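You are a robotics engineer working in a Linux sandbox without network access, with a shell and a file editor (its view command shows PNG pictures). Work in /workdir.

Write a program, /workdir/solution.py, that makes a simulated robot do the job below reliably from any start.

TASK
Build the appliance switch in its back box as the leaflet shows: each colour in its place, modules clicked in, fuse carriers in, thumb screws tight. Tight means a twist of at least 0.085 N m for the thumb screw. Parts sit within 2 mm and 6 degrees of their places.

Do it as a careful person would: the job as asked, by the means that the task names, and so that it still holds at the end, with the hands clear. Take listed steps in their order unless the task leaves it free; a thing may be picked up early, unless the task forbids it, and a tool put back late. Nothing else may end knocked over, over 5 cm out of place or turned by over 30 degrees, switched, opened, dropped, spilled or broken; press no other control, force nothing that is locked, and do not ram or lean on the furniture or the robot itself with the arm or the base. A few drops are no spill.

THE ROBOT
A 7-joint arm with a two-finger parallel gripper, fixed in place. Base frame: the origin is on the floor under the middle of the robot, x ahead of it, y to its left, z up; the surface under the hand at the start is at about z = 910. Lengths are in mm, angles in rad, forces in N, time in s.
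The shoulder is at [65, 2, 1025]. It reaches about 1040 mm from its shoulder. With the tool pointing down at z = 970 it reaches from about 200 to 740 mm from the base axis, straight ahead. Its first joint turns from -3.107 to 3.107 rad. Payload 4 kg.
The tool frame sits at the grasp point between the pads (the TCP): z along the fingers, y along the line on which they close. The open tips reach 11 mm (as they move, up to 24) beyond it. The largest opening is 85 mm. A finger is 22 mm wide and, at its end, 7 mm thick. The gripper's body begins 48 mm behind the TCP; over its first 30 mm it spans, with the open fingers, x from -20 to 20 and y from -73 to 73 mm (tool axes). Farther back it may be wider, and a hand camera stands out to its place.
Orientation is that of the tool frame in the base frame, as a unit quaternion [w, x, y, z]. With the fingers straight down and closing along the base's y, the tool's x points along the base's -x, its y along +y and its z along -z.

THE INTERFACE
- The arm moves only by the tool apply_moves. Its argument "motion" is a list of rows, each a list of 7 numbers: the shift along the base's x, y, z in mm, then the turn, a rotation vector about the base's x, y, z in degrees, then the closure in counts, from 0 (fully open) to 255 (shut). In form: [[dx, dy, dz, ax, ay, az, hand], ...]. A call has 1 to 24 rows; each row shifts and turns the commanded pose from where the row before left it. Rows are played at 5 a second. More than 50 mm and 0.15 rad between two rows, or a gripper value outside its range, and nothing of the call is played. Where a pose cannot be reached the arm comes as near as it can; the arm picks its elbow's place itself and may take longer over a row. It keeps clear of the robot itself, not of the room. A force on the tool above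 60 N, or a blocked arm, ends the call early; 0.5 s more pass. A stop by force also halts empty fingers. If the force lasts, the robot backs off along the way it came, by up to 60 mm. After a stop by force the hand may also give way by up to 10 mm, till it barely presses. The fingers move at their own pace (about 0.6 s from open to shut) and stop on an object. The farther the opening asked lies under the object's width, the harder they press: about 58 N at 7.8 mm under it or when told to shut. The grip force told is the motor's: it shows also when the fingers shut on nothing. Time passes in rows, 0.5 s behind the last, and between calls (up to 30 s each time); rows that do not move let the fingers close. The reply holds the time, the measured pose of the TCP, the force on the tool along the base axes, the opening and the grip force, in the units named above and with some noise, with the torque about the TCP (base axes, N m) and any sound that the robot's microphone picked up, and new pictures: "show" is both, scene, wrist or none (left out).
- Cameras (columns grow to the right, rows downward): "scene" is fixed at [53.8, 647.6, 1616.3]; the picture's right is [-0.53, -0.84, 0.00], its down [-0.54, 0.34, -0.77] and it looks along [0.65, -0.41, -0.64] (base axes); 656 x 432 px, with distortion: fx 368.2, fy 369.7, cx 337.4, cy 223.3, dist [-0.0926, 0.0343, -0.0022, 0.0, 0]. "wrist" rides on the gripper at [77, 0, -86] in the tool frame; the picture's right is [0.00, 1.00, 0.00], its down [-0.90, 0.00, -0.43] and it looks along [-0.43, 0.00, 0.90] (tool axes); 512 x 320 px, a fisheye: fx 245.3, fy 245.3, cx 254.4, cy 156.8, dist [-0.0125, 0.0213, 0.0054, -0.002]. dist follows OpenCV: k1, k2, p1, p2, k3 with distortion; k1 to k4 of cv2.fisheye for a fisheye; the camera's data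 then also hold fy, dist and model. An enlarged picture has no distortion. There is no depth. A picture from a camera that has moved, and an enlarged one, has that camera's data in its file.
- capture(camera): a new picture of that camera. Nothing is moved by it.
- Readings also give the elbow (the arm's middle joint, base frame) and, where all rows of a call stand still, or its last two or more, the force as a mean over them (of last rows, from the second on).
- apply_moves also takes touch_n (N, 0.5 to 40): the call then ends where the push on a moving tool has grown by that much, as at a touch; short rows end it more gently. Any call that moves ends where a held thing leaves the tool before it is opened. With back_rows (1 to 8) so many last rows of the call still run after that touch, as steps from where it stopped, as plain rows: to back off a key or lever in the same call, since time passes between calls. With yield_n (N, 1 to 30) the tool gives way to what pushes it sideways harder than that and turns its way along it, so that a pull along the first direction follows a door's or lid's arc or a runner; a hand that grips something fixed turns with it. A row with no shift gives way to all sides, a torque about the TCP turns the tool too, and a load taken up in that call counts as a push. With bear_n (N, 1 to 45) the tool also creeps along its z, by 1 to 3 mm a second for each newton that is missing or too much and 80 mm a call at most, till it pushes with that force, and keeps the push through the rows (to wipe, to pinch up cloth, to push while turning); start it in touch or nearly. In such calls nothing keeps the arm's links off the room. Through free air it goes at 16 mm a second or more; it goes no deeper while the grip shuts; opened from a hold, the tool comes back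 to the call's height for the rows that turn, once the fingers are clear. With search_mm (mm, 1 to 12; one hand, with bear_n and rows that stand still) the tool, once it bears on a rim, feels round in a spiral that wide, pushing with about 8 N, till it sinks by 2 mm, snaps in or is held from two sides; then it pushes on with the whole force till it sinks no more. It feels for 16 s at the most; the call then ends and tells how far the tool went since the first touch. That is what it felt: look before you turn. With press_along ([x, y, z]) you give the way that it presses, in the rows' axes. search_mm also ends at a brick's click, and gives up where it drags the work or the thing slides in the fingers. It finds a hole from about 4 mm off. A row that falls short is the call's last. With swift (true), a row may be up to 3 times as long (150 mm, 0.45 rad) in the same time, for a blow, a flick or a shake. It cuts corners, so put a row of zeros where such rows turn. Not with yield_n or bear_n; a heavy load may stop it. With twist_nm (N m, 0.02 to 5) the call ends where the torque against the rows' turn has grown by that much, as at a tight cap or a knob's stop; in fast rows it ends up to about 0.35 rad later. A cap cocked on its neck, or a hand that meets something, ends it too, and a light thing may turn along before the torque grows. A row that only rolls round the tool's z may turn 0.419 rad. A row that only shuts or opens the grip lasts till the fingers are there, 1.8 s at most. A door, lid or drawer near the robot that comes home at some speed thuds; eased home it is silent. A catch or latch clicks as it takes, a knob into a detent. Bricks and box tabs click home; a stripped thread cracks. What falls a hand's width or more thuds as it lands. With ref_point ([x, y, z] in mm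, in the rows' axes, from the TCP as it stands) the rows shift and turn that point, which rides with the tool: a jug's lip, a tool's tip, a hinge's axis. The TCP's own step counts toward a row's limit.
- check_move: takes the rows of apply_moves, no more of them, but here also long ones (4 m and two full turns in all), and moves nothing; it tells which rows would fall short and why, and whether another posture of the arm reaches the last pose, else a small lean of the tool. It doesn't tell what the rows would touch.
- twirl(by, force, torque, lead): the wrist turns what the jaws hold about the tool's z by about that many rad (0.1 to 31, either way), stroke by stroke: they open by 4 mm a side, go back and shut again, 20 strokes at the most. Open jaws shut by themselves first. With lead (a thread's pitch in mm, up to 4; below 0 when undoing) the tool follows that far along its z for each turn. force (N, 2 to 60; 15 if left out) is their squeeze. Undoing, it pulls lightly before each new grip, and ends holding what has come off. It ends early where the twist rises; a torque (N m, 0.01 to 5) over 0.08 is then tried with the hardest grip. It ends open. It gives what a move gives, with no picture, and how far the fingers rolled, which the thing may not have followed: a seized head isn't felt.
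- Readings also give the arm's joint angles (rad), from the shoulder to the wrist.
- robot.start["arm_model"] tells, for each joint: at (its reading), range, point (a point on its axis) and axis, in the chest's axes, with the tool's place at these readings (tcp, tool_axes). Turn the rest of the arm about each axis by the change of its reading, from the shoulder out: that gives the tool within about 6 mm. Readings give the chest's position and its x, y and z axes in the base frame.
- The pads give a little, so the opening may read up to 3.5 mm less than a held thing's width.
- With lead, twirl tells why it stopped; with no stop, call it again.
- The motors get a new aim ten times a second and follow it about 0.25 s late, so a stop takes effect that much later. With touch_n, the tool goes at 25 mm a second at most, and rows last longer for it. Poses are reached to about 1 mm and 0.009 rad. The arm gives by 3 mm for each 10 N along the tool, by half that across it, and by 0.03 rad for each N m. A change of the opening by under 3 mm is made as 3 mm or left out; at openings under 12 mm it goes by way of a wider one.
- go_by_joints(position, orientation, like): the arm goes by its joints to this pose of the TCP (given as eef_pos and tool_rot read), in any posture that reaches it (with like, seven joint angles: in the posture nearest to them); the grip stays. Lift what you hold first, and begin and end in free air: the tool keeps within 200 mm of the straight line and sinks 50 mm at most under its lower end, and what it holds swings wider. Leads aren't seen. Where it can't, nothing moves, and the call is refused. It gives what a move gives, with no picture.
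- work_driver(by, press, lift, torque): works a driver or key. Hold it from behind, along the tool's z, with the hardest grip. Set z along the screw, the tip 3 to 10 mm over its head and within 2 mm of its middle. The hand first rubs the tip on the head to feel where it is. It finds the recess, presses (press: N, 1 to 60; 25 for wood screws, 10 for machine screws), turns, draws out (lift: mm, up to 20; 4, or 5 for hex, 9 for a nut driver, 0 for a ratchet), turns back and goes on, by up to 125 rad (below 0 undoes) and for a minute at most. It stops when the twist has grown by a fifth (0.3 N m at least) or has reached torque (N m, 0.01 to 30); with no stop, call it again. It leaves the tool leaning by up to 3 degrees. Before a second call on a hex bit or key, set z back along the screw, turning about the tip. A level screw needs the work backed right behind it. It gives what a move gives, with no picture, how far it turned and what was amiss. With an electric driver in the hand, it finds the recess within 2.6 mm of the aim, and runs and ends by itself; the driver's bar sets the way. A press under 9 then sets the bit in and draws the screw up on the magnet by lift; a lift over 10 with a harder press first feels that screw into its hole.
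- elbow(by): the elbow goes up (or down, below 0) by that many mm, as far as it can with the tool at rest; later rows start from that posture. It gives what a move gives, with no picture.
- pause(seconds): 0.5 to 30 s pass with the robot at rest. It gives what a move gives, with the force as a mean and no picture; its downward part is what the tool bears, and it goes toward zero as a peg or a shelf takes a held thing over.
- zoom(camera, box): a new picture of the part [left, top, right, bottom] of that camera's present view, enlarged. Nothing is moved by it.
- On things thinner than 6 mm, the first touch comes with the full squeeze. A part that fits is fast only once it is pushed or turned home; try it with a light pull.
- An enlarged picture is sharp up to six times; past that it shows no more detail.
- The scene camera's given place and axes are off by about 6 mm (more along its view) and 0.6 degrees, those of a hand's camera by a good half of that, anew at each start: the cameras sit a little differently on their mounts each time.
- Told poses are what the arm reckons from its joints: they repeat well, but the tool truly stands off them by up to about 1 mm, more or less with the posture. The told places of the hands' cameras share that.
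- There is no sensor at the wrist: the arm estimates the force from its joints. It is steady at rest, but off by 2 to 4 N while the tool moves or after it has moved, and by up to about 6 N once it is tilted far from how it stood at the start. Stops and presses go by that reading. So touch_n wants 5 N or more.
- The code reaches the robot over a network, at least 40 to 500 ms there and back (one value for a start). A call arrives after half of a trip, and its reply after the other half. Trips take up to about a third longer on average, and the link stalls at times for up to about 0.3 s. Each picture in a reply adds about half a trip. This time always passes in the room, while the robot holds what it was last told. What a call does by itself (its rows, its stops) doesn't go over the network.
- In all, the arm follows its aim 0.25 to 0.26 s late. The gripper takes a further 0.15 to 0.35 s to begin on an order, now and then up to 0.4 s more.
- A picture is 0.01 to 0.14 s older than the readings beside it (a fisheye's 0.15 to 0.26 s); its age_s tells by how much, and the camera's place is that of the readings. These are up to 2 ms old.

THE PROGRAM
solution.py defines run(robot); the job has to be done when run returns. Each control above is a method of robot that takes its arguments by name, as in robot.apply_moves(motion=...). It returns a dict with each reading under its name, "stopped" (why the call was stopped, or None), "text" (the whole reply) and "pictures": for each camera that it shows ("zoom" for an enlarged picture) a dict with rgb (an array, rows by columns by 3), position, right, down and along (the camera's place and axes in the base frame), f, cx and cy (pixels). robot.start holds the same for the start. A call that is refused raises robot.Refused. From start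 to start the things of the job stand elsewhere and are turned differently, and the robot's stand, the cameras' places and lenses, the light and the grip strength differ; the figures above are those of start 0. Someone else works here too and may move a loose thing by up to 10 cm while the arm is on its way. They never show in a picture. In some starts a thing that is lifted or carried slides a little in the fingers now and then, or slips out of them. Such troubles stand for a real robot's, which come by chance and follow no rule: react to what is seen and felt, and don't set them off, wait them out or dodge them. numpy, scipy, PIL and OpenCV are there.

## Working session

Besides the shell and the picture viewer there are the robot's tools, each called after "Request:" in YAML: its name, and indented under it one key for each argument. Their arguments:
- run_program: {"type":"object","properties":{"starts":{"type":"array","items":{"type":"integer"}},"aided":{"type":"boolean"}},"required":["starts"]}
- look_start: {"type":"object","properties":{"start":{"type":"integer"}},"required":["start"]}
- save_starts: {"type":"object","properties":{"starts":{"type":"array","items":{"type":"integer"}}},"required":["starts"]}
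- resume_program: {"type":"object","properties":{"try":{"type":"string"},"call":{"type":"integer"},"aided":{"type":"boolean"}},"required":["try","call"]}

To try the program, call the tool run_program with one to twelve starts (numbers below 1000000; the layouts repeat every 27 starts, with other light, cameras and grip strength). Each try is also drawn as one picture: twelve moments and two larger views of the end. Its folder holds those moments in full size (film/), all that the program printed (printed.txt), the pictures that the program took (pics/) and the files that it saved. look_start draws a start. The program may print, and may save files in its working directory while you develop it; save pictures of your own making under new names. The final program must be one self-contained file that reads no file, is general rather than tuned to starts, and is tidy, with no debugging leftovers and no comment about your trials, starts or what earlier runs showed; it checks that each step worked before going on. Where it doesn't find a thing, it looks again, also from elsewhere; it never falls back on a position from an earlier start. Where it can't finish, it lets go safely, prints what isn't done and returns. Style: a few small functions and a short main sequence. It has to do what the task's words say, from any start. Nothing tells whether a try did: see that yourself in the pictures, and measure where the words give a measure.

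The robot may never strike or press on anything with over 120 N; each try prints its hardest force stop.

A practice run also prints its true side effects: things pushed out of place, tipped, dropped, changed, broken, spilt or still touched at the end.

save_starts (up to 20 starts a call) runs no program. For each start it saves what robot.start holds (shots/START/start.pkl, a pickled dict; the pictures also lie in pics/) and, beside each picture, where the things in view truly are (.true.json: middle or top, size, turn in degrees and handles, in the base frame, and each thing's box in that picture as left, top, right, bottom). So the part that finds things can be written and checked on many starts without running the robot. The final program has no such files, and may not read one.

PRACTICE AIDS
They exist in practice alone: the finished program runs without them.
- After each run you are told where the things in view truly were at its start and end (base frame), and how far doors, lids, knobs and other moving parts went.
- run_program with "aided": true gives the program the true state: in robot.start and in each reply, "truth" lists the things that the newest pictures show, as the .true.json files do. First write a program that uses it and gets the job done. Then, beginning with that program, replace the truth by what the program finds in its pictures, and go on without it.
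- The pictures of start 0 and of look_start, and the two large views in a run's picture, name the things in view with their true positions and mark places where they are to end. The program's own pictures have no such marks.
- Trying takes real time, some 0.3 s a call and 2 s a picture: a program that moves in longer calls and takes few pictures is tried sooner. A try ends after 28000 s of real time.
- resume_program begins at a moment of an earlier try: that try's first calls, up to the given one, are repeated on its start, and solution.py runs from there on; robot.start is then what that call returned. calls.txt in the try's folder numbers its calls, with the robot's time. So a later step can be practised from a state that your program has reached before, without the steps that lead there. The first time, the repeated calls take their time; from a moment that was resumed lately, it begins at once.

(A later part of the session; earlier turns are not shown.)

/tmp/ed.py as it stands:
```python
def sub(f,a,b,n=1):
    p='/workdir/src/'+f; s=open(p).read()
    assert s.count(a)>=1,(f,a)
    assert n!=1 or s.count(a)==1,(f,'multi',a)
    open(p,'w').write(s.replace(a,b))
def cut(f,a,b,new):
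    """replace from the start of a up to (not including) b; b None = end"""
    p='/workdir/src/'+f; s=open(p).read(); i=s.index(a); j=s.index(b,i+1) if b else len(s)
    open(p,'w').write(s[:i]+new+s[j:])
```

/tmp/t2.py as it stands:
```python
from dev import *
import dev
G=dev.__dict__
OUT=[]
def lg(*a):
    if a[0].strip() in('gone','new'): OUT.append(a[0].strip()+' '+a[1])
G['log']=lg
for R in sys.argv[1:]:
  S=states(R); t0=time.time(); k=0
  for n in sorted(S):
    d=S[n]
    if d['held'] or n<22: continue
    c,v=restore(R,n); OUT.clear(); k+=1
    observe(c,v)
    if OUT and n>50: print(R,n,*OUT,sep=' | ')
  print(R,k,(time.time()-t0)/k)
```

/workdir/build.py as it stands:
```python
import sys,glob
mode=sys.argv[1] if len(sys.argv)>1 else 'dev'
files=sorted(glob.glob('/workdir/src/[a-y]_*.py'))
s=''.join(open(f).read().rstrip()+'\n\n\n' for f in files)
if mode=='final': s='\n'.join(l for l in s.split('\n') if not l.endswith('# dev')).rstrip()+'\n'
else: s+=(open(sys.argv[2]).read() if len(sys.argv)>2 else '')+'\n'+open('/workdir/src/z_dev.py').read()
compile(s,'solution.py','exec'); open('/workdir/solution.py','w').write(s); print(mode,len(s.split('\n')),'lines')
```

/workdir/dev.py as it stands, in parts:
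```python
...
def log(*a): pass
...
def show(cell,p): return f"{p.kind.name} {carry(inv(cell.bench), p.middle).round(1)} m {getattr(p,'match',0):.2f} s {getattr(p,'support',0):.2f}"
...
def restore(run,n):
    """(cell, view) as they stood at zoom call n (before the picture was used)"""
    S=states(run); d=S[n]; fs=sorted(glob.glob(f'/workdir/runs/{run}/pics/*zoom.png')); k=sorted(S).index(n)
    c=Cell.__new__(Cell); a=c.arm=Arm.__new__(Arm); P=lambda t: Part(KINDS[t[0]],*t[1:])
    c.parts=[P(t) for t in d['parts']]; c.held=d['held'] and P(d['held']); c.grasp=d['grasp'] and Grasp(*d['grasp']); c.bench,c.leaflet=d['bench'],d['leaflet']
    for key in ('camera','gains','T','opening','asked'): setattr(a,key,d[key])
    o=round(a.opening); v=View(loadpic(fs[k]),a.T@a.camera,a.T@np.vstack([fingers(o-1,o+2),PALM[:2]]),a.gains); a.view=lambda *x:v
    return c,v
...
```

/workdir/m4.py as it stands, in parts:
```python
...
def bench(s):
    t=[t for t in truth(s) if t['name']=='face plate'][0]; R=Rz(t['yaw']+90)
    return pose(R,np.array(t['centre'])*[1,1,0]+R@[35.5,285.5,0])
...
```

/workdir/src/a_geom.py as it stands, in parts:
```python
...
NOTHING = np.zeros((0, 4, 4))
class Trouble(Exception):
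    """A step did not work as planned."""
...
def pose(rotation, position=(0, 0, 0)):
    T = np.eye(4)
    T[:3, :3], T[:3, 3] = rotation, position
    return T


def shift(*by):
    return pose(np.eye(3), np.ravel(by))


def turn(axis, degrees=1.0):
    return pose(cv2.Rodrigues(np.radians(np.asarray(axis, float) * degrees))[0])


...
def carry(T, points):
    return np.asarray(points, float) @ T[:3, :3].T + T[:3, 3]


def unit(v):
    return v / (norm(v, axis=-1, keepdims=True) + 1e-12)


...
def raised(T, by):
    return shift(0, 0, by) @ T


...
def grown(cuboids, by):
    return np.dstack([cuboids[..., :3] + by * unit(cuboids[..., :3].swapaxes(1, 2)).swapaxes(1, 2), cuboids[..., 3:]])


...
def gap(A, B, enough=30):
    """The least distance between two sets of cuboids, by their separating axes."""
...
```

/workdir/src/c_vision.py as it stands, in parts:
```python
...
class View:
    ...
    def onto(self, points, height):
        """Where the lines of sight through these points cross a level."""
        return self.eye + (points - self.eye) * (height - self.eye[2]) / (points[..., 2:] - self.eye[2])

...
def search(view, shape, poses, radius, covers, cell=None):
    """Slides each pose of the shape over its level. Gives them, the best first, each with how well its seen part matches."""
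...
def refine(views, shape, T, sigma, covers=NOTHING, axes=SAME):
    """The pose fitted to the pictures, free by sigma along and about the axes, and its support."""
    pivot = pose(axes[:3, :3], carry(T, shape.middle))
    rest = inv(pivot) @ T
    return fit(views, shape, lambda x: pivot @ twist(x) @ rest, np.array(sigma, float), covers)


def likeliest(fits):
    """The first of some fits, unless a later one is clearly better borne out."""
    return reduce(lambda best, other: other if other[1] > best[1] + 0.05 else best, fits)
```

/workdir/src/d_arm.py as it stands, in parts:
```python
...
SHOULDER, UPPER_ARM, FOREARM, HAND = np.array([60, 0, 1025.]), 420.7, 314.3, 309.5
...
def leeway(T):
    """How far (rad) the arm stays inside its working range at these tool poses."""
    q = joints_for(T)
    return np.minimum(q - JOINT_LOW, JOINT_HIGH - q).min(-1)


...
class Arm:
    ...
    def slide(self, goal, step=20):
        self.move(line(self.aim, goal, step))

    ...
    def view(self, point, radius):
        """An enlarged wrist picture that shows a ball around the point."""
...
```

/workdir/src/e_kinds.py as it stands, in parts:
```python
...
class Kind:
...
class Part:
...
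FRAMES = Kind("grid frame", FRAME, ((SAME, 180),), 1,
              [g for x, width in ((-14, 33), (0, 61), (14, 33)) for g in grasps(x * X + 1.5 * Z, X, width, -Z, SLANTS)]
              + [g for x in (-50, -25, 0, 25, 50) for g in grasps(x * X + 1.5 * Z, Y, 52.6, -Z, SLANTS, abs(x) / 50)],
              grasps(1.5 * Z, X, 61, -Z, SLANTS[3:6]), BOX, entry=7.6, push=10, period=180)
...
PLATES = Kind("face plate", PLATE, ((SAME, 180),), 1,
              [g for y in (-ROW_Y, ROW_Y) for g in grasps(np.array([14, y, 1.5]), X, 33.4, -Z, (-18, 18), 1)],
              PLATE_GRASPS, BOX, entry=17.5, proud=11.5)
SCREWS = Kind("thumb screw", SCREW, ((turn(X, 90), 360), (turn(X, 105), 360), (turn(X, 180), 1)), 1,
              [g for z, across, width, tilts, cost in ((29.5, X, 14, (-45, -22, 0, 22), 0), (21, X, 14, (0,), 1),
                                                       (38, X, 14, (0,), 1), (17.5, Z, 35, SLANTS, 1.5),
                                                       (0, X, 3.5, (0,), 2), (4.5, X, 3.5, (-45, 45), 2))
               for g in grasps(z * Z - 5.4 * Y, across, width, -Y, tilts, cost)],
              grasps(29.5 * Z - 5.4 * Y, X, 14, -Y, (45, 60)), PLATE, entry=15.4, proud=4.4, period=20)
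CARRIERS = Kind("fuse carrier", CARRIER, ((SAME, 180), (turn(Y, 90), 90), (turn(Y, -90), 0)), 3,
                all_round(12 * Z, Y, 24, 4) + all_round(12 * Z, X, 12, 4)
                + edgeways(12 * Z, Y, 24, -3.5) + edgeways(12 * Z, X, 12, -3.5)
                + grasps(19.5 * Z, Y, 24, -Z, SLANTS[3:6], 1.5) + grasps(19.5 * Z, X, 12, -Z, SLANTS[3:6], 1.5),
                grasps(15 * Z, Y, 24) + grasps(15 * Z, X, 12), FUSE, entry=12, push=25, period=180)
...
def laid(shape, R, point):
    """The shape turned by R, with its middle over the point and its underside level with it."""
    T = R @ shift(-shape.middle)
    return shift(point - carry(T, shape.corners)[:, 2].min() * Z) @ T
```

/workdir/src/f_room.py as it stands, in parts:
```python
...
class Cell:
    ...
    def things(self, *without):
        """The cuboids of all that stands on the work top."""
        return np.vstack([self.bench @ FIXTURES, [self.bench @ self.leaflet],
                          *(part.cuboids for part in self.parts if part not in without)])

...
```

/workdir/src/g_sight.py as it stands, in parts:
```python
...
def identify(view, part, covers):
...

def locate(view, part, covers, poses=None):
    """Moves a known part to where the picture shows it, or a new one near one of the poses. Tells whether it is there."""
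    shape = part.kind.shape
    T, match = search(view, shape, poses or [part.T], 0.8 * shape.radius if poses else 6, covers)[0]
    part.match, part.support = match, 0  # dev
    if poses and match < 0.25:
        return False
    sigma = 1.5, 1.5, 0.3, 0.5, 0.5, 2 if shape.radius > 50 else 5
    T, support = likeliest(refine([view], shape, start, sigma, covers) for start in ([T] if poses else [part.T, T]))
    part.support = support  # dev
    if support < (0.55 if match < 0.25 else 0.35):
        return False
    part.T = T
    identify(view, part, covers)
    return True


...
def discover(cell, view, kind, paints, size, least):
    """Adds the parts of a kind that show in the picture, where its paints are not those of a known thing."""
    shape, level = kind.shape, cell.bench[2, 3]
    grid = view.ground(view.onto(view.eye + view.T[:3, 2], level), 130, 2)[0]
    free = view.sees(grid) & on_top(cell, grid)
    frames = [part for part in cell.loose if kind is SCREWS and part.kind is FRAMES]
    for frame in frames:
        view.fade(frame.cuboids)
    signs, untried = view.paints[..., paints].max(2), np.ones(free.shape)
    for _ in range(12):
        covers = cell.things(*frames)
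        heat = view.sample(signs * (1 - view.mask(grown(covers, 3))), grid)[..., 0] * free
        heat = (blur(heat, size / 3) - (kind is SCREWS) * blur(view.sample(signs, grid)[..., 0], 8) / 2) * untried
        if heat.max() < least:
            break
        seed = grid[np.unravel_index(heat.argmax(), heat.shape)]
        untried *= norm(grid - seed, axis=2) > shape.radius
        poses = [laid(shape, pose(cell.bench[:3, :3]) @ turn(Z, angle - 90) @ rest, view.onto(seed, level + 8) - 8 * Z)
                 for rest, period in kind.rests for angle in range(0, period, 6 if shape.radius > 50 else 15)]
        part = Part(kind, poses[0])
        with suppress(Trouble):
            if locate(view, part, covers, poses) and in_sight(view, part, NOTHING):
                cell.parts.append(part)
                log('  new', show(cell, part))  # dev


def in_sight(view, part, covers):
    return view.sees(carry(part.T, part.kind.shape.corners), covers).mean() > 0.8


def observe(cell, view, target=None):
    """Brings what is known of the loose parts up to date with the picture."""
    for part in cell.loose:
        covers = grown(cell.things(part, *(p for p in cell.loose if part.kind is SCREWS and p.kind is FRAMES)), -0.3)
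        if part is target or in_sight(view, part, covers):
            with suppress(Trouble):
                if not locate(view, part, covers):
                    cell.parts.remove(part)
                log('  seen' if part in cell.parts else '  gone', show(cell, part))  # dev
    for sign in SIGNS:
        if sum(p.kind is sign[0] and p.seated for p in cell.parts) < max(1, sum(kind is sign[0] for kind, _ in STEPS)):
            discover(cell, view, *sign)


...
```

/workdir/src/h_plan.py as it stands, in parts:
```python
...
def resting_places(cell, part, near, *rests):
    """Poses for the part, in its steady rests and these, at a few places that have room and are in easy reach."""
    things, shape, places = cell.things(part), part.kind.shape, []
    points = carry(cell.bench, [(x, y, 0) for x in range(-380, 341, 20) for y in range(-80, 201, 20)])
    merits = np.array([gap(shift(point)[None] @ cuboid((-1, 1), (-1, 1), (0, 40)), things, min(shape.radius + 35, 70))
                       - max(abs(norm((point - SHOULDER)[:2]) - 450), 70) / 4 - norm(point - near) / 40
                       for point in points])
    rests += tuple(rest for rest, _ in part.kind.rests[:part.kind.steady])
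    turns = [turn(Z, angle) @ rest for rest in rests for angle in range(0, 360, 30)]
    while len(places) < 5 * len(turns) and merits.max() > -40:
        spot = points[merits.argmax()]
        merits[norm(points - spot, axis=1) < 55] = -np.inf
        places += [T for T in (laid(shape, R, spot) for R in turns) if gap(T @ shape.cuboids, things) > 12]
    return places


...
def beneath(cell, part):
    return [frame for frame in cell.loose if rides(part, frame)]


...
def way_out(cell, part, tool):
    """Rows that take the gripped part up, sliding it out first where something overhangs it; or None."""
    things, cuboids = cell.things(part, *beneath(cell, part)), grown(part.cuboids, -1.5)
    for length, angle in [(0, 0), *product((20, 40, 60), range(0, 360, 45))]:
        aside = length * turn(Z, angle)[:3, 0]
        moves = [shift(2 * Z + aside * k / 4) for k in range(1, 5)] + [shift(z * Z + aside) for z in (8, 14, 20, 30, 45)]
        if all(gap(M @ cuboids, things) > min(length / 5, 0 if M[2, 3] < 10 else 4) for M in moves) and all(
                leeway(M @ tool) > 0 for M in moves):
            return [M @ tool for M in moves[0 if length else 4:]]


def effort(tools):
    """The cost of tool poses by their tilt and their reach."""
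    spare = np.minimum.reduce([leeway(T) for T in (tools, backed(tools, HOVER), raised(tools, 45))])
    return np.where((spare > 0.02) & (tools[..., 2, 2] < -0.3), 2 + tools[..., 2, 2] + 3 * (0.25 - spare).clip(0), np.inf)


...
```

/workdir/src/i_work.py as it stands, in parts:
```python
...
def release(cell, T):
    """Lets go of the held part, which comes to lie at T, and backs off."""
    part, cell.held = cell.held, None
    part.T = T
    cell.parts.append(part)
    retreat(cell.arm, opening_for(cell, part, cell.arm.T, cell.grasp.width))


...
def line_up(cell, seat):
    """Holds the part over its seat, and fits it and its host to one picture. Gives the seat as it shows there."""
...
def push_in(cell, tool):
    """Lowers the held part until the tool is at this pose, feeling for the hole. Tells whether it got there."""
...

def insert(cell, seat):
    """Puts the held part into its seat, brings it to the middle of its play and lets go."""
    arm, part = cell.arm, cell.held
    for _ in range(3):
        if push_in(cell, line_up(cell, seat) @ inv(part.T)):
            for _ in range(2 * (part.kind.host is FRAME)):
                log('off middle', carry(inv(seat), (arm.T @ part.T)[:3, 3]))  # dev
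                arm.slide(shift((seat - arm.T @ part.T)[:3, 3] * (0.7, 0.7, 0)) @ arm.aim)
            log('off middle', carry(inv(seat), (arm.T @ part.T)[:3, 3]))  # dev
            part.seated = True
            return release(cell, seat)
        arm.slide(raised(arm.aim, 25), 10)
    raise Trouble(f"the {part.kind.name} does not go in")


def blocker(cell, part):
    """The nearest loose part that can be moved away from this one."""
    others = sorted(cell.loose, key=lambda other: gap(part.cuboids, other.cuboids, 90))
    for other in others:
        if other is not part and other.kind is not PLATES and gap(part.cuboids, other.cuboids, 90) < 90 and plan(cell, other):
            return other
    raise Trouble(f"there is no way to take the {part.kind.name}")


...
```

View /workdir/v/a.png

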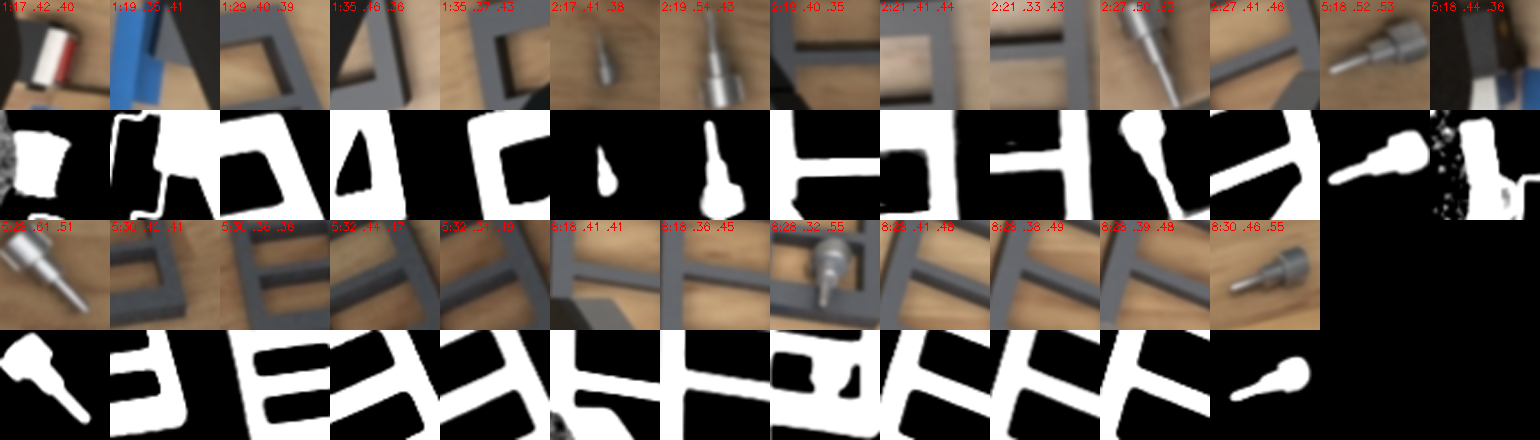

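```bash
cd /workdir && python3 - <<'E'
from ed import *
cut('g_sight.py','def locate(','SIGNS =','''def rests_at(cell, kind, point):
    """The poses in which a part may lie on the work top under a point."""
    point, step = point * (1, 1, 0) + cell.bench[2, 3] * Z, 6 if kind.shape.radius > 50 else 15
    framed = kind is SCREWS and any(p.kind is FRAMES and gap(p.cuboids, shift(point)[None]) < 12 for p in cell.loose)
    return [laid(kind.shape, pose(cell.bench[:3, :3]) @ turn(Z, angle - 90) @ rest, point)
            for rest, period in kind.rests + (ON_RAIL,) * framed for angle in range(0, period, step)]


def locate(cell, view, part, covers, known=True):
    """Moves a part to where the picture shows it, trying all its rests if need be. Tells whether it is there."""
    shape, T, support, match = part.kind.shape, part.T, 0, 0
    sigma = 1.5, 1.5, 0.3, 0.5, 0.5, 2 if shape.radius > 50 else 5
    if known:
        T, match = search(view, shape, [T], 6, covers)[0]
        T, support = likeliest(refine([view], shape, start, sigma, covers) for start in (part.T, T))
    if support < 0.7:
        other, other_match = search(view, shape, rests_at(cell, part.kind, part.middle), 0.8 * shape.radius, covers)[0]
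        if other_match > max(match, 0.25):
            other, other_support = refine([view], shape, other, sigma, covers)
            if other_support > support + 0.05:
                T, support, match, part.sure = other, other_support, other_match, False
    part.match, part.support = match, support  # dev
    if support < (0.55 if match < 0.25 else 0.35):
        return False
    part.T = T
    identify(view, part, covers)
    return True


''')
cut('g_sight.py','        poses = [laid(shape, pose(cell.bench','                cell.parts.append(part)\n                log(\'  new','''        part = Part(kind, shift(view.onto(seed, level + 8) - shape.middle))
        with suppress(Trouble):
            if locate(cell, view, part, covers, False) and in_sight(view, part, NOTHING):
''')
sub('g_sight.py','if not locate(view, part, covers):','if not locate(cell, view, part, covers):')
sub('e_kinds.py','((turn(X, 90), 360), (turn(X, 105), 360), (turn(X, 180), 1))','((turn(X, 90), 360), (turn(X, 180), 1))')
sub('e_kinds.py','CARRIERS = Kind(','ON_RAIL = turn(X, 105), 360  # the rest of a screw whose shank lies on a grid frame\nCARRIERS = Kind(')
cut('h_plan.py','    things, cuboids = cell.things(part, *beneath','def effort','''    things, cuboids = cell.things(part, *beneath(cell, part)), grown(part.cuboids, -1.5)
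    eaves = [grown(other.cuboids, 6) for other in cell.loose if other.kind is PLATES and other is not part]
    for obstacles, length, angle in product((np.vstack([things, *eaves]), things), (0, 20, 40, 60), range(0, 360, 45)):
        aside = length * turn(Z, angle)[:3, 0]
        moves = [shift(2 * Z + aside * k / 4) for k in range(1, 5)] + [shift(z * Z + aside) for z in (8, 14, 20, 30, 45)]
        if all(gap(M @ cuboids, obstacles) > min(length / 5, 0 if M[2, 3] < 10 else 4) for M in moves) and all(
                leeway(M @ tool) > 0 for M in moves):
            return [M @ tool for M in moves[0 if length else 4:]]


''')
cut('i_work.py','def insert(','def blocker','''def insert(cell, seat):
    """Puts the held part into its seat and lets go."""
    arm, part = cell.arm, cell.held
    lead = shift(-part.kind.push / 45 * unit((seat[:3, 3] - SHOULDER) * (1, 1, 0)))  # a hard push bends the arm outward
    for _ in range(3):
        if push_in(cell, lead @ line_up(cell, seat) @ inv(part.T)):
            log('off middle', carry(inv(seat), (arm.T @ part.T)[:3, 3]))  # dev
            part.seated = True
            return release(cell, seat)
        arm.slide(raised(arm.aim, 25), 10)
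    raise Trouble(f"the {part.kind.name} does not go in")


''')
sub('h_plan.py','for y in range(-80, 201, 20)','for y in range(-40, 201, 20)')
E
cat > /tmp/t5.py <<'E'
from dev import *
import dev
G=dev.__dict__
for n in (177,179,181,183,242,251):
    c,v=restore('018_start8',n); t0=time.time(); observe(c,v)
    for p in c.loose:
        if p.kind is CARRIERS and norm(carry(inv(c.bench),p.middle)[:2]-(-229,38))<20: print(n,show(c,p),p.T[2,:3].round(1),getattr(p,'share',''),p.sure,round(time.time()-t0,1))
c,v=restore('018_start8',92); observe(c,v); p=min(c.loose,key=lambda p:norm(carry(inv(c.bench),p.middle)[:2]-(165,-36)))
tool=p.T@p.kind.finals[1].T; print([(T-tool)[:3,3].round() for T in way_out(c,p,tool)])
E
./rx /tmp/t5.py; ./rx /tmp/t2.py 017_start3 018_start1 018_start2 | cut -c1-250 | head -30
```

```text
177 fuse carrier [-229.1   37.9    6.2] m 0.00 s 0.00 [-1.  0. -0.]  False 0.5
179 fuse carrier [-230.9   38.     6.2] m 0.00 s 0.00 [-1.  0.  0.]  False 0.5
181 fuse carrier [-231.7   37.3    6.2] m 0.00 s 0.00 [-1.  0.  0.]  False 0.5
183 fuse carrier [-226.1   34.7   12. ] m 0.68 s 0.85 [0. 0. 1.] ([0.08, 0.02], 0.08) False 0.8
242 fuse carrier [-229.8   41.3    6.4] m 0.00 s 0.00 [-1.  0. -0.]  False 0.5
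251 fuse carrier [-231.4   41.8    6.5] m 0.00 s 0.00 [-1.  0. -0.]  False 0.5
[array([4., 4., 2.]), array([7., 7., 2.]), array([11., 11.,  2.]), array([14., 14.,  2.]), array([14., 14.,  8.]), array([14., 14., 14.]), array([14., 14., 20.]), array([14., 14., 30.]), array([14., 14., 45.])]
017_start3 | 411 | gone fuse carrier [ 62.5 104.1  11.7] m 0.22 s 0.55 | new thumb screw [142.9 175.5   7. ] m 0.50 s 0.55
017_start3 | 421 | new fuse carrier [ 62.9 104.   11.9] m 0.58 s 0.55
017_start3 75 0.9193472894032796
018_start1 | 83 | gone thumb screw [  70.9 -119.8   11.3] m 0.10 s 0.40 | new thumb screw [  68.3 -132.1    7.1] m 0.51 s 0.38
018_start1 | 121 | gone fuse module [-114.6   12.2   12.4] m -0.70 s 0.28 | new red switch [-121.4  -30.9   12.6] m 0.53 s 0.70
018_start1 | 123 | new red switch [-121.4  -31.1   12.6] m 0.38 s 0.60
018_start1 | 202 | new blue switch [-259.8  -34.3   12.6] m 0.53 s 0.64
018_start1 | 249 | new blue switch [-334.8   84.2   20. ] m 0.30 s 0.56
018_start1 | 326 | new thumb screw [-267.1   26.7    7.1] m 0.45 s 0.35
018_start1 | 380 | new green switch [-222.    54.5   13. ] m 0.38 s 0.58
018_start1 103 1.1824604446448168
018_start2 | 106 | new red switch [-118.6   15.5   12.5] m 0.61 s 0.62
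018_start2 | 108 | new red switch [-118.9   14.7   12.5] m 0.68 s 0.73
018_start2 | 110 | new red switch [-118.8   14.9   12.5] m 0.49 s 0.62
018_start2 | 126 | new thumb screw [ 26.6 164.2   7.1] m 0.52 s 0.68
018_start2 | 205 | gone thumb screw [ 26.4 165.6  11.4] m 0.16 s 0.37
018_start2 | 215 | new thumb screw [ 27.2 165.3   7.1] m 0.44 s 0.76
018_start2 | 225 | new blue switch [-184.7 -127.1   12.5] m 0.46 s 0.67
018_start2 | 231 | gone thumb screw [97.9 28.6 11.4] m -0.06 s 0.39
018_start2 | 260 | gone thumb screw [ 26.5 165.9  11.3] m 0.07 s 0.40 | new blue switch [-146.1  -52.6   12.7] m 0.44 s 0.65
018_start2 | 270 | new thumb screw [ 26.5 165.5   7.1] m 0.34 s 0.63
018_start2 | 355 | gone thumb screw [ 28.5 166.3  11.4] m 0.15 s 0.41 | new green switch [-142.7 -112.5   20.2] m 0.34 s 0.73
018_start2 | 365 | new thumb screw [ 26.6 165.4   7.1] m 0.46 s 0.71
018_start2 | 371 | gone thumb screw [99.7 28.6 11.4] m -0.22 s 0.36
018_start2 118 1.0557119866548959
```

```bash
cd /workdir && timeout 300 python3 oracle.py 3 6 7 && python3 build.py dev && rm -rf old/src_019 && cp -r src old/src_019
```

```text
3 None hops 35 sim 797 cpu 20
6 None hops 30 sim 689 cpu 12
7 None hops 29 sim 746 cpu 24
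dev 1593 lines
```

Request:
run_program:
  starts: [0,1,2,4,5,6,7,9,11,12,13]
  aided: true

```text
start 0: the program ran to its end; ended at 1151 s after 497 calls; force stops 0; side effects: none; picture: runs/019_start0/film.png
truly, at the start (base frame, mm): grid frame middle [455.0, -44.0, 914.0], turned 7.0 degrees; grid frame middle [606.0, 0.0, 914.0], turned -119.0 degrees; fuse carrier middle [507.0, 324.0, 922.0], turned -101.0 degrees; fuse carrier middle [562.0, 427.0, 922.0], turned -71.0 degrees; fuse carrier middle [498.0, 414.0, 922.0], turned 50.0 degrees; fuse carrier middle [604.0, 470.0, 922.0], turned 12.0 degrees; face plate middle [443.0, -185.0, 936.0], turned -90.0 degrees; red switch module middle [395.0, 443.0, 923.0], turned -43.0 degrees; fuse module middle [360.0, 71.0, 923.0], turned -37.0 degrees; blue switch module middle [596.0, 355.0, 923.0], turned 116.0 degrees; fuse module middle [564.0, 233.0, 923.0], turned -36.0 degrees; green switch module middle [464.0, 480.0, 923.0], turned 85.0 degrees; fuse module middle [588.0, 121.0, 923.0], turned -173.0 degrees; yellow switch module middle [407.0, 345.0, 923.0], turned -31.0 degrees; fuse module middle [442.0, 240.0, 923.0], turned 148.0 degrees; thumb screw middle [490.0, -75.0, 917.0], turned -83.0 degrees
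truly, at the end (base frame, mm): fuse carrier middle [507.0, 324.0, 922.0], turned -101.0 degrees; fuse carrier middle [562.0, 427.0, 922.0], turned -71.0 degrees; fuse carrier middle [498.0, 414.0, 922.0], turned 50.0 degrees; fuse carrier middle [604.0, 470.0, 922.0], turned 12.0 degrees; face plate middle [478.0, 100.0, 964.0], turned -90.0 degrees; red switch module middle [510.0, 142.0, 958.0], turned -90.0 degrees; fuse module middle [510.0, 58.0, 956.0], turned -90.0 degrees; blue switch module middle [510.0, 86.0, 958.0], turned -90.0 degrees; fuse module middle [448.0, 58.0, 956.0], turned -90.0 degrees; green switch module middle [448.0, 142.0, 958.0], turned -90.0 degrees; fuse module middle [510.0, 114.0, 956.0], turned -90.0 degrees; yellow switch module middle [448.0, 86.0, 958.0], turned -90.0 degrees; fuse module middle [448.0, 114.0, 956.0], turned -90.0 degrees; thumb screw middle [478.0, 160.0, 970.0], turned 41.0 degrees; thumb screw middle [592.0, -207.0, 926.0], turned -163.0 degrees; top right new kitchen units drawer middle [575.0, -4.0, 778.0], slid to 0.0 (shut 0.0, open 475.0)
truly, parts that move: top right new kitchen units drawer slides from 0 (shut) to 475 (open) mm: 0 at the start, 0 to 0 on the way, 0 at the end
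Stopped, as there is no way to take the thumb screw. Not fitted: thumb screw, fuse carrier, fuse carrier, fuse carrier, fuse carrier

start 1: the program ran to its end; ended at 1661 s after 625 calls; force stops 0; side effects: none; picture: runs/019_start1/film.png
truly, at the start (base frame, mm): grid frame middle [547.0, -57.0, 914.0], turned 24.0 degrees; grid frame middle [701.0, -36.0, 914.0], turned 176.0 degrees; fuse carrier middle [716.0, 416.0, 922.0], turned 138.0 degrees; fuse carrier middle [690.0, 30.0, 922.0], turned -150.0 degrees; fuse carrier middle [479.0, 241.0, 922.0], turned -145.0 degrees; fuse carrier middle [757.0, 244.0, 922.0], turned -50.0 degrees; face plate middle [543.0, -185.0, 936.0], turned -90.0 degrees; red switch module middle [686.0, 208.0, 923.0], turned 85.0 degrees; fuse module middle [591.0, 215.0, 923.0], turned -97.0 degrees; blue switch module middle [589.0, 382.0, 923.0], turned -78.0 degrees; fuse module middle [695.0, 136.0, 923.0], turned 149.0 degrees; green switch module middle [622.0, 286.0, 923.0], turned 176.0 degrees; fuse module middle [728.0, 358.0, 923.0], turned 52.0 degrees; yellow switch module middle [497.0, 491.0, 923.0], turned 91.0 degrees; fuse module middle [627.0, 458.0, 923.0], turned 93.0 degrees; thumb screw middle [699.0, -257.0, 917.0], turned -141.0 degrees
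truly, at the end (base frame, mm): fuse carrier middle [547.0, 58.0, 974.0], turned 90.0 degrees; fuse carrier middle [610.0, 114.0, 974.0], turned 90.0 degrees; fuse carrier middle [610.0, 58.0, 974.0], turned -90.0 degrees; fuse carrier middle [547.0, 113.0, 974.0], turned -90.0 degrees; face plate middle [578.0, 99.0, 964.0], turned -90.0 degrees; red switch module middle [610.0, 142.0, 958.0], turned -90.0 degrees; fuse module middle [610.0, 58.0, 956.0], turned -90.0 degrees; blue switch module middle [610.0, 86.0, 958.0], turned -90.0 degrees; fuse module middle [610.0, 114.0, 956.0], turned -90.0 degrees; green switch module middle [547.0, 142.0, 958.0], turned -90.0 degrees; fuse module middle [548.0, 114.0, 956.0], turned -90.0 degrees; yellow switch module middle [547.0, 86.0, 958.0], turned -90.0 degrees; fuse module middle [548.0, 58.0, 956.0], turned -91.0 degrees; thumb screw middle [578.0, 39.0, 970.0], turned -116.0 degrees; thumb screw middle [578.0, 160.0, 970.0], turned 86.0 degrees; leaflet middle [908.0, 191.0, 1043.0], turned -87.0 degrees

start 2: the program ran to its end; ended at 1765 s after 675 calls; force stops 0; side effects: none; picture: runs/019_start2/film.png
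truly, at the start (base frame, mm): grid frame middle [500.0, 11.0, 914.0], turned 4.0 degrees; grid frame middle [673.0, -40.0, 914.0], turned 16.0 degrees; fuse carrier middle [412.0, 157.0, 922.0], turned 146.0 degrees; fuse carrier middle [407.0, 357.0, 922.0], turned -146.0 degrees; fuse carrier middle [448.0, 462.0, 922.0], turned 90.0 degrees; fuse carrier middle [640.0, 128.0, 922.0], turned -110.0 degrees; face plate middle [493.0, -135.0, 936.0], turned -90.0 degrees; red switch module middle [603.0, 509.0, 923.0], turned -80.0 degrees; fuse module middle [669.0, 336.0, 923.0], turned 106.0 degrees; blue switch module middle [425.0, 258.0, 923.0], turned 44.0 degrees; fuse module middle [645.0, 242.0, 923.0], turned -121.0 degrees; green switch module middle [511.0, 491.0, 923.0], turned 60.0 degrees; fuse module middle [518.0, 415.0, 923.0], turned -75.0 degrees; yellow switch module middle [521.0, 323.0, 923.0], turned -152.0 degrees; fuse module middle [596.0, 325.0, 923.0], turned 15.0 degrees; thumb screw middle [397.0, -105.0, 917.0], turned 95.0 degrees
truly, at the end (base frame, mm): fuse carrier middle [497.0, 108.0, 974.0], turned 90.0 degrees; fuse carrier middle [560.0, 108.0, 974.0], turned -90.0 degrees; fuse carrier middle [497.0, 163.0, 974.0], turned 90.0 degrees; fuse carrier middle [560.0, 163.0, 974.0], turned -90.0 degrees; face plate middle [529.0, 150.0, 964.0], turned -90.0 degrees; red switch module middle [559.0, 192.0, 958.0], turned -90.0 degrees; fuse module middle [498.0, 164.0, 956.0], turned -90.0 degrees; blue switch module middle [559.0, 136.0, 958.0], turned -90.0 degrees; fuse module middle [560.0, 108.0, 956.0], turned -90.0 degrees; green switch module middle [498.0, 192.0, 958.0], turned -90.0 degrees; fuse module middle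 [498.0, 108.0, 956.0], turned -91.0 degrees; yellow switch module middle [498.0, 136.0, 958.0], turned -91.0 degrees; fuse module middle [560.0, 164.0, 956.0], turned -90.0 degrees; thumb screw middle [528.0, 89.0, 970.0], turned 90.0 degrees; thumb screw middle [528.0, 210.0, 970.0], turned 54.0 degrees; leaflet middle [838.0, 272.0, 1043.0], turned -90.0 degrees

start 4: the program ran to its end; ended at 524 s after 260 calls; force stops 0; side effects: none; picture: runs/019_start4/film.png
truly, at the start (base frame, mm): grid frame middle [464.0, 19.0, 914.0], turned 8.0 degrees; grid frame middle [623.0, 15.0, 914.0], turned 12.0 degrees; fuse carrier middle [557.0, 444.0, 922.0], turned -43.0 degrees; fuse carrier middle [679.0, 317.0, 922.0], turned 159.0 degrees; fuse carrier middle [615.0, 423.0, 922.0], turned -136.0 degrees; fuse carrier middle [769.0, 480.0, 922.0], turned -10.0 degrees; face plate middle [493.0, -135.0, 936.0], turned -90.0 degrees; red switch module middle [420.0, 387.0, 923.0], turned 156.0 degrees; fuse module middle [643.0, 160.0, 923.0], turned -132.0 degrees; blue switch module middle [567.0, 501.0, 923.0], turned 63.0 degrees; fuse module middle [657.0, 235.0, 923.0], turned 75.0 degrees; green switch module middle [606.0, 303.0, 923.0], turned -128.0 degrees; fuse module middle [414.0, 316.0, 923.0], turned 58.0 degrees; yellow switch module middle [513.0, 315.0, 923.0], turned 21.0 degrees; fuse module middle [673.0, 389.0, 923.0], turned 62.0 degrees; thumb screw middle [651.0, -126.0, 917.0], turned -34.0 degrees
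truly, at the end (base frame, mm): grid frame middle [560.0, 150.0, 956.0], turned 90.0 degrees; grid frame middle [497.0, 150.0, 956.0], turned 90.0 degrees; fuse carrier middle [557.0, 444.0, 922.0], turned -43.0 degrees; fuse carrier middle [679.0, 317.0, 922.0], turned 159.0 degrees; fuse carrier middle [615.0, 423.0, 922.0], turned -136.0 degrees; fuse carrier middle [769.0, 480.0, 922.0], turned -10.0 degrees; face plate middle [493.0, -135.0, 936.0], turned -90.0 degrees; red switch module middle [560.0, 192.0, 958.0], turned -90.0 degrees; fuse module middle [643.0, 160.0, 923.0], turned -132.0 degrees; blue switch module middle [560.0, 136.0, 958.0], turned -90.0 degrees; fuse module middle [657.0, 235.0, 923.0], turned 75.0 degrees; green switch module middle [606.0, 303.0, 923.0], turned -128.0 degrees; fuse module middle [414.0, 316.0, 923.0], turned 58.0 degrees; yellow switch module middle [513.0, 315.0, 923.0], turned 21.0 degrees; fuse module middle [673.0, 389.0, 923.0], turned 62.0 degrees; thumb screw middle [651.0, -126.0, 917.0], turned -34.0 degrees
Stopped, as something lies over the green switch. Not fitted: green switch, yellow switch, fuse module, fuse module, fuse module, fuse module, face plate, thumb screw, thumb screw, fuse carrier, fuse carrier, fuse carrier, fuse carrier

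start 5: the program ran to its end; ended at 489 s after 226 calls; force stops 0; side effects: none; picture: runs/019_start5/film.png
truly, at the start (base frame, mm): grid frame middle [629.0, -133.0, 914.0], turned -10.0 degrees; grid frame middle [802.0, -222.0, 914.0], turned 173.0 degrees; fuse carrier middle [749.0, 139.0, 922.0], turned -45.0 degrees; fuse carrier middle [470.0, 300.0, 922.0], turned 106.0 degrees; fuse carrier middle [483.0, 342.0, 922.0], turned 51.0 degrees; fuse carrier middle [550.0, 133.0, 922.0], turned -25.0 degrees; face plate middle [543.0, -285.0, 936.0], turned -90.0 degrees; red switch module middle [456.0, -123.0, 923.0], turned 8.0 degrees; fuse module middle [716.0, -26.0, 923.0], turned 43.0 degrees; blue switch module middle [657.0, 130.0, 923.0], turned 12.0 degrees; fuse module middle [565.0, 349.0, 923.0], turned -122.0 degrees; green switch module middle [727.0, 290.0, 923.0], turned 88.0 degrees; fuse module middle [818.0, 319.0, 923.0], turned 138.0 degrees; yellow switch module middle [635.0, 328.0, 923.0], turned -27.0 degrees; fuse module middle [638.0, 210.0, 923.0], turned 112.0 degrees; thumb screw middle [731.0, -90.0, 917.0], turned 21.0 degrees
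truly, at the end (base frame, mm): grid frame middle [609.0, 0.0, 956.0], turned -90.0 degrees; grid frame middle [547.0, 0.0, 956.0], turned 90.0 degrees; fuse carrier middle [749.0, 139.0, 922.0], turned -45.0 degrees; fuse carrier middle [470.0, 300.0, 922.0], turned 106.0 degrees; fuse carrier middle [483.0, 342.0, 922.0], turned 51.0 degrees; fuse carrier middle [550.0, 133.0, 922.0], turned -25.0 degrees; face plate middle [543.0, -285.0, 936.0], turned -90.0 degrees; red switch module middle [609.0, 42.0, 958.0], turned -90.0 degrees; fuse module middle [716.0, -26.0, 923.0], turned 43.0 degrees; blue switch module middle [657.0, 130.0, 923.0], turned 12.0 degrees; fuse module middle [565.0, 349.0, 923.0], turned -122.0 degrees; green switch module middle [727.0, 290.0, 923.0], turned 88.0 degrees; fuse module middle [818.0, 319.0, 923.0], turned 138.0 degrees; yellow switch module middle [635.0, 328.0, 923.0], turned -27.0 degrees; fuse module middle [638.0, 210.0, 923.0], turned 112.0 degrees; thumb screw middle [731.0, -90.0, 917.0], turned 21.0 degrees
Stopped, as something lies over the blue switch. Not fitted: blue switch, green switch, yellow switch, fuse module, fuse module, fuse module, fuse module, face plate, thumb screw, thumb screw, fuse carrier, fuse carrier, fuse carrier, fuse carrier

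start 6: the program ran to its end; ended at 1595 s after 605 calls; force stops 0; side effects: none; picture: runs/019_start6/film.png
truly, at the start (base frame, mm): grid frame middle [516.0, -240.0, 914.0], turned 29.0 degrees; grid frame middle [729.0, -161.0, 914.0], turned -104.0 degrees; fuse carrier middle [461.0, -123.0, 922.0], turned -5.0 degrees; fuse carrier middle [523.0, 69.0, 922.0], turned 151.0 degrees; fuse carrier middle [519.0, 120.0, 922.0], turned 11.0 degrees; fuse carrier middle [784.0, 222.0, 922.0], turned -19.0 degrees; face plate middle [543.0, -335.0, 936.0], turned -90.0 degrees; red switch module middle [662.0, 298.0, 923.0], turned 93.0 degrees; fuse module middle [456.0, -26.0, 923.0], turned -59.0 degrees; blue switch module middle [664.0, 199.0, 923.0], turned -19.0 degrees; fuse module middle [644.0, 122.0, 923.0], turned 48.0 degrees; green switch module middle [555.0, 301.0, 923.0], turned -18.0 degrees; fuse module middle [728.0, -44.0, 923.0], turned 62.0 degrees; yellow switch module middle [731.0, 63.0, 923.0], turned -102.0 degrees; fuse module middle [552.0, 197.0, 923.0], turned -90.0 degrees; thumb screw middle [720.0, -293.0, 917.0], turned -35.0 degrees
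truly, at the end (base frame, mm): fuse carrier middle [610.0, -92.0, 974.0], turned -90.0 degrees; fuse carrier middle [548.0, -36.0, 974.0], turned 90.0 degrees; fuse carrier middle [547.0, -92.0, 974.0], turned -90.0 degrees; fuse carrier middle [610.0, -36.0, 974.0], turned -90.0 degrees; face plate middle [578.0, -51.0, 964.0], turned -90.0 degrees; red switch module middle [609.0, -8.0, 958.0], turned -90.0 degrees; fuse module middle [610.0, -92.0, 956.0], turned -90.0 degrees; blue switch module middle [610.0, -64.0, 958.0], turned -90.0 degrees; fuse module middle [548.0, -36.0, 956.0], turned -90.0 degrees; green switch module middle [548.0, -8.0, 958.0], turned -90.0 degrees; fuse module middle [610.0, -36.0, 956.0], turned -90.0 degrees; yellow switch module middle [548.0, -64.0, 958.0], turned -91.0 degrees; fuse module middle [548.0, -92.0, 956.0], turned -90.0 degrees; thumb screw middle [578.0, -111.0, 970.0], turned -143.0 degrees; thumb screw middle [578.0, 10.0, 970.0], turned -163.0 degrees; leaflet middle [914.0, -78.0, 1043.0], turned -92.0 degrees

start 7: the program ran to its end; ended at 1453 s after 521 calls; force stops 0; side effects: none; picture: runs/019_start7/film.png
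truly, at the start (base frame, mm): grid frame middle [439.0, 76.0, 914.0], turned 12.0 degrees; grid frame middle [612.0, -38.0, 914.0], turned 87.0 degrees; fuse carrier middle [385.0, 406.0, 922.0], turned 152.0 degrees; fuse carrier middle [409.0, 549.0, 922.0], turned -59.0 degrees; fuse carrier middle [274.0, 287.0, 922.0], turned 45.0 degrees; fuse carrier middle [465.0, 446.0, 922.0], turned -50.0 degrees; face plate middle [343.0, -35.0, 936.0], turned -90.0 degrees; red switch module middle [286.0, 611.0, 923.0], turned -9.0 degrees; fuse module middle [523.0, 175.0, 923.0], turned 83.0 degrees; blue switch module middle [320.0, 380.0, 923.0], turned -109.0 degrees; fuse module middle [404.0, 610.0, 923.0], turned -155.0 degrees; green switch module middle [325.0, 489.0, 923.0], turned -116.0 degrees; fuse module middle [528.0, 466.0, 923.0], turned -43.0 degrees; yellow switch module middle [508.0, 251.0, 923.0], turned 130.0 degrees; fuse module middle [536.0, 539.0, 923.0], turned 115.0 degrees; thumb screw middle [630.0, 50.0, 917.0], turned -84.0 degrees
truly, at the end (base frame, mm): fuse carrier middle [411.0, 264.0, 974.0], turned 90.0 degrees; fuse carrier middle [348.0, 263.0, 974.0], turned -90.0 degrees; fuse carrier middle [347.0, 208.0, 974.0], turned 90.0 degrees; fuse carrier middle [410.0, 207.0, 974.0], turned -90.0 degrees; face plate middle [379.0, 250.0, 964.0], turned -90.0 degrees; red switch module middle [409.0, 292.0, 958.0], turned -90.0 degrees; fuse module middle [410.0, 264.0, 956.0], turned -90.0 degrees; blue switch module middle [410.0, 236.0, 958.0], turned -90.0 degrees; fuse module middle [348.0, 208.0, 956.0], turned -90.0 degrees; green switch module middle [347.0, 292.0, 958.0], turned -90.0 degrees; fuse module middle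 [410.0, 208.0, 956.0], turned -90.0 degrees; yellow switch module middle [348.0, 236.0, 958.0], turned -90.0 degrees; fuse module middle [348.0, 264.0, 956.0], turned -90.0 degrees; thumb screw middle [378.0, 189.0, 970.0], turned -81.0 degrees; thumb screw middle [378.0, 310.0, 970.0], turned -67.0 degrees; leaflet middle [692.0, 391.0, 1043.0], turned -91.0 degrees

start 9: the program ran to its end; ended at 89 s after 35 calls; force stops 0; side effects: none; picture: runs/019_start9/film.png
truly, at the start (base frame, mm): grid frame middle [668.0, -149.0, 914.0], turned 6.0 degrees; grid frame middle [781.0, -288.0, 914.0], turned 76.0 degrees; fuse carrier middle [605.0, 281.0, 922.0], turned 72.0 degrees; fuse carrier middle [494.0, 113.0, 922.0], turned -72.0 degrees; fuse carrier middle [615.0, 107.0, 922.0], turned -94.0 degrees; fuse carrier middle [560.0, 298.0, 922.0], turned -110.0 degrees; face plate middle [543.0, -285.0, 936.0], turned -90.0 degrees; red switch module middle [651.0, 336.0, 923.0], turned 34.0 degrees; fuse module middle [672.0, 162.0, 923.0], turned -68.0 degrees; blue switch module middle [758.0, 320.0, 923.0], turned -119.0 degrees; fuse module middle [560.0, 170.0, 923.0], turned -3.0 degrees; green switch module middle [748.0, 227.0, 923.0], turned -137.0 degrees; fuse module middle [484.0, 189.0, 923.0], turned -81.0 degrees; yellow switch module middle [753.0, 72.0, 923.0], turned 15.0 degrees; fuse module middle [491.0, 289.0, 923.0], turned -114.0 degrees; thumb screw middle [706.0, -59.0, 917.0], turned -54.0 degrees
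truly, at the end (base frame, mm): grid frame middle [668.0, -149.0, 914.0], turned 6.0 degrees; grid frame middle [781.0, -288.0, 914.0], turned 76.0 degrees; fuse carrier middle [605.0, 281.0, 922.0], turned 72.0 degrees; fuse carrier middle [494.0, 113.0, 922.0], turned -72.0 degrees; fuse carrier middle [615.0, 107.0, 922.0], turned -94.0 degrees; fuse carrier middle [560.0, 298.0, 922.0], turned -110.0 degrees; face plate middle [543.0, -285.0, 936.0], turned -90.0 degrees; red switch module middle [651.0, 336.0, 923.0], turned 34.0 degrees; fuse module middle [672.0, 162.0, 923.0], turned -68.0 degrees; blue switch module middle [758.0, 320.0, 923.0], turned -119.0 degrees; fuse module middle [560.0, 170.0, 923.0], turned -3.0 degrees; green switch module middle [748.0, 227.0, 923.0], turned -137.0 degrees; fuse module middle [484.0, 189.0, 923.0], turned -81.0 degrees; yellow switch module middle [753.0, 72.0, 923.0], turned 15.0 degrees; fuse module middle [491.0, 289.0, 923.0], turned -114.0 degrees; thumb screw middle [706.0, -59.0, 917.0], turned -54.0 degrees
Stopped, as the back box was not found. Not fitted: grid frame, grid frame, red switch, blue switch, green switch, yellow switch, fuse module, fuse module, fuse module, fuse module, face plate, thumb screw, thumb screw, fuse carrier, fuse carrier, fuse carrier, fuse carrier

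start 11: the program ran to its end; ended at 935 s after 488 calls; force stops 0; side effects: none; picture: runs/019_start11/film.png
truly, at the start (base frame, mm): grid frame middle [539.0, -139.0, 914.0], turned -4.0 degrees; grid frame middle [733.0, -161.0, 914.0], turned 3.0 degrees; fuse carrier middle [751.0, -31.0, 922.0], turned -52.0 degrees; fuse carrier middle [696.0, 176.0, 922.0], turned 108.0 degrees; fuse carrier middle [734.0, 114.0, 922.0], turned -172.0 degrees; fuse carrier middle [614.0, 122.0, 922.0], turned -125.0 degrees; face plate middle [543.0, -285.0, 936.0], turned -90.0 degrees; red switch module middle [721.0, 278.0, 923.0], turned 117.0 degrees; fuse module middle [533.0, 358.0, 923.0], turned 176.0 degrees; blue switch module middle [508.0, 180.0, 923.0], turned -150.0 degrees; fuse module middle [631.0, 182.0, 923.0], turned -13.0 degrees; green switch module middle [627.0, 292.0, 923.0], turned -6.0 degrees; fuse module middle [462.0, 61.0, 923.0], turned -162.0 degrees; yellow switch module middle [741.0, 355.0, 923.0], turned -97.0 degrees; fuse module middle [538.0, 276.0, 923.0], turned 30.0 degrees; thumb screw middle [727.0, -175.0, 919.0], turned 61.0 degrees
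truly, at the end (base frame, mm): grid frame middle [609.0, 0.0, 956.0], turned -90.0 degrees; grid frame middle [547.0, 0.0, 956.0], turned 90.0 degrees; fuse carrier middle [751.0, -31.0, 922.0], turned -52.0 degrees; fuse carrier middle [696.0, 176.0, 922.0], turned 108.0 degrees; fuse carrier middle [734.0, 114.0, 922.0], turned -172.0 degrees; fuse carrier middle [614.0, 122.0, 922.0], turned -125.0 degrees; face plate middle [543.0, -285.0, 936.0], turned -90.0 degrees; red switch module middle [610.0, 42.0, 958.0], turned -90.0 degrees; fuse module middle [533.0, 358.0, 923.0], turned 176.0 degrees; blue switch module middle [512.0, 149.0, 930.0], turned -27.0 degrees; fuse module middle [631.0, 182.0, 923.0], turned -13.0 degrees; green switch module middle [627.0, 292.0, 923.0], turned -6.0 degrees; fuse module middle [462.0, 61.0, 923.0], turned -162.0 degrees; yellow switch module middle [741.0, 355.0, 923.0], turned -97.0 degrees; fuse module middle [538.0, 276.0, 923.0], turned 30.0 degrees; thumb screw middle [619.0, -155.0, 917.0], turned 151.0 degrees
Stopped, as no blue switch was found. Not fitted: blue switch, green switch, yellow switch, fuse module, fuse module, fuse module, fuse module, face plate, thumb screw, thumb screw, fuse carrier, fuse carrier, fuse carrier, fuse carrier

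start 12: the program ran to its end; ended at 1809 s after 750 calls; force stops 0; side effects: grid screw on the floor; picture: runs/019_start12/film.png
truly, at the start (base frame, mm): grid frame middle [459.0, -59.0, 914.0], turned -177.0 degrees; grid frame middle [725.0, -156.0, 914.0], turned -42.0 degrees; fuse carrier middle [735.0, 75.0, 922.0], turned 148.0 degrees; fuse carrier middle [423.0, 289.0, 922.0], turned 3.0 degrees; fuse carrier middle [606.0, 288.0, 922.0], turned 158.0 degrees; fuse carrier middle [638.0, 204.0, 922.0], turned 119.0 degrees; face plate middle [493.0, -185.0, 936.0], turned -90.0 degrees; red switch module middle [691.0, 138.0, 923.0], turned 16.0 degrees; fuse module middle [669.0, 356.0, 923.0], turned 171.0 degrees; blue switch module middle [461.0, 225.0, 923.0], turned -167.0 degrees; fuse module middle [512.0, 420.0, 923.0], turned -136.0 degrees; green switch module middle [487.0, 528.0, 923.0], turned -79.0 degrees; fuse module middle [473.0, 305.0, 923.0], turned 134.0 degrees; yellow switch module middle [625.0, 451.0, 923.0], turned 41.0 degrees; fuse module middle [696.0, 256.0, 923.0], turned 156.0 degrees; thumb screw middle [601.0, -255.0, 917.0], turned 114.0 degrees
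truly, at the end (base frame, mm): fuse carrier middle [735.0, 75.0, 922.0], turned 148.0 degrees; fuse carrier middle [423.0, 289.0, 922.0], turned 3.0 degrees; fuse carrier middle [606.0, 288.0, 922.0], turned 158.0 degrees; fuse carrier middle [638.0, 204.0, 922.0], turned 119.0 degrees; face plate middle [529.0, 100.0, 964.0], turned -90.0 degrees; red switch module middle [560.0, 142.0, 958.0], turned -90.0 degrees; fuse module middle [498.0, 114.0, 956.0], turned -90.0 degrees; blue switch module middle [560.0, 86.0, 958.0], turned -90.0 degrees; fuse module middle [498.0, 58.0, 956.0], turned -90.0 degrees; fuse module middle [560.0, 58.0, 956.0], turned -90.0 degrees; yellow switch module middle [498.0, 86.0, 958.0], turned -90.0 degrees; fuse module middle [560.0, 114.0, 956.0], turned -90.0 degrees; leaflet middle [872.0, 144.0, 1043.0], turned -88.0 degrees
Stopped, as no thumb screw was found. Not fitted: thumb screw, fuse carrier, fuse carrier, fuse carrier, fuse carrier

start 13: the program ran to its end; ended at 1490 s after 610 calls; force stops 0; side effects: none; picture: runs/019_start13/film.png
truly, at the start (base frame, mm): grid frame middle [551.0, -159.0, 914.0], turned 0.0 degrees; grid frame middle [704.0, -199.0, 914.0], turned -2.0 degrees; fuse carrier middle [463.0, -23.0, 922.0], turned 88.0 degrees; fuse carrier middle [530.0, 145.0, 922.0], turned 122.0 degrees; fuse carrier middle [701.0, 223.0, 922.0], turned -177.0 degrees; fuse carrier middle [583.0, 140.0, 922.0], turned -58.0 degrees; face plate middle [543.0, -285.0, 936.0], turned -90.0 degrees; red switch module middle [530.0, 336.0, 923.0], turned 134.0 degrees; fuse module middle [746.0, 120.0, 923.0], turned -16.0 degrees; blue switch module middle [597.0, 218.0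, 923.0], turned 34.0 degrees; fuse module middle [511.0, 223.0, 923.0], turned -118.0 degrees; green switch module middle [451.0, 328.0, 923.0], turned -91.0 degrees; fuse module middle [721.0, 31.0, 923.0], turned -94.0 degrees; yellow switch module middle [456.0, 129.0, 923.0], turned 18.0 degrees; fuse module middle [722.0, 341.0, 923.0], turned 45.0 degrees; thumb screw middle [781.0, -358.0, 917.0], turned 152.0 degrees
truly, at the end (base frame, mm): fuse carrier middle [609.0, -42.0, 974.0], turned 90.0 degrees; fuse carrier middle [548.0, 13.0, 974.0], turned 90.0 degrees; fuse carrier middle [547.0, -42.0, 974.0], turned -91.0 degrees; fuse carrier middle [610.0, 14.0, 974.0], turned -90.0 degrees; face plate middle [578.0, 0.0, 964.0], turned -90.0 degrees; red switch module middle [610.0, 42.0, 958.0], turned -90.0 degrees; fuse module middle [610.0, -42.0, 956.0], turned -90.0 degrees; blue switch module middle [610.0, -14.0, 958.0], turned -90.0 degrees; fuse module middle [548.0, 14.0, 956.0], turned -90.0 degrees; green switch module middle [548.0, 42.0, 958.0], turned -90.0 degrees; fuse module middle [610.0, 14.0, 956.0], turned -90.0 degrees; yellow switch module middle [548.0, -14.0, 958.0], turned -90.0 degrees; fuse module middle [548.0, -42.0, 956.0], turned -90.0 degrees; thumb screw middle [578.0, -61.0, 970.0], turned 15.0 degrees; thumb screw middle [578.0, 60.0, 970.0], turned 103.0 degrees; leaflet middle [910.0, 90.0, 1043.0], turned -86.0 degrees
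```

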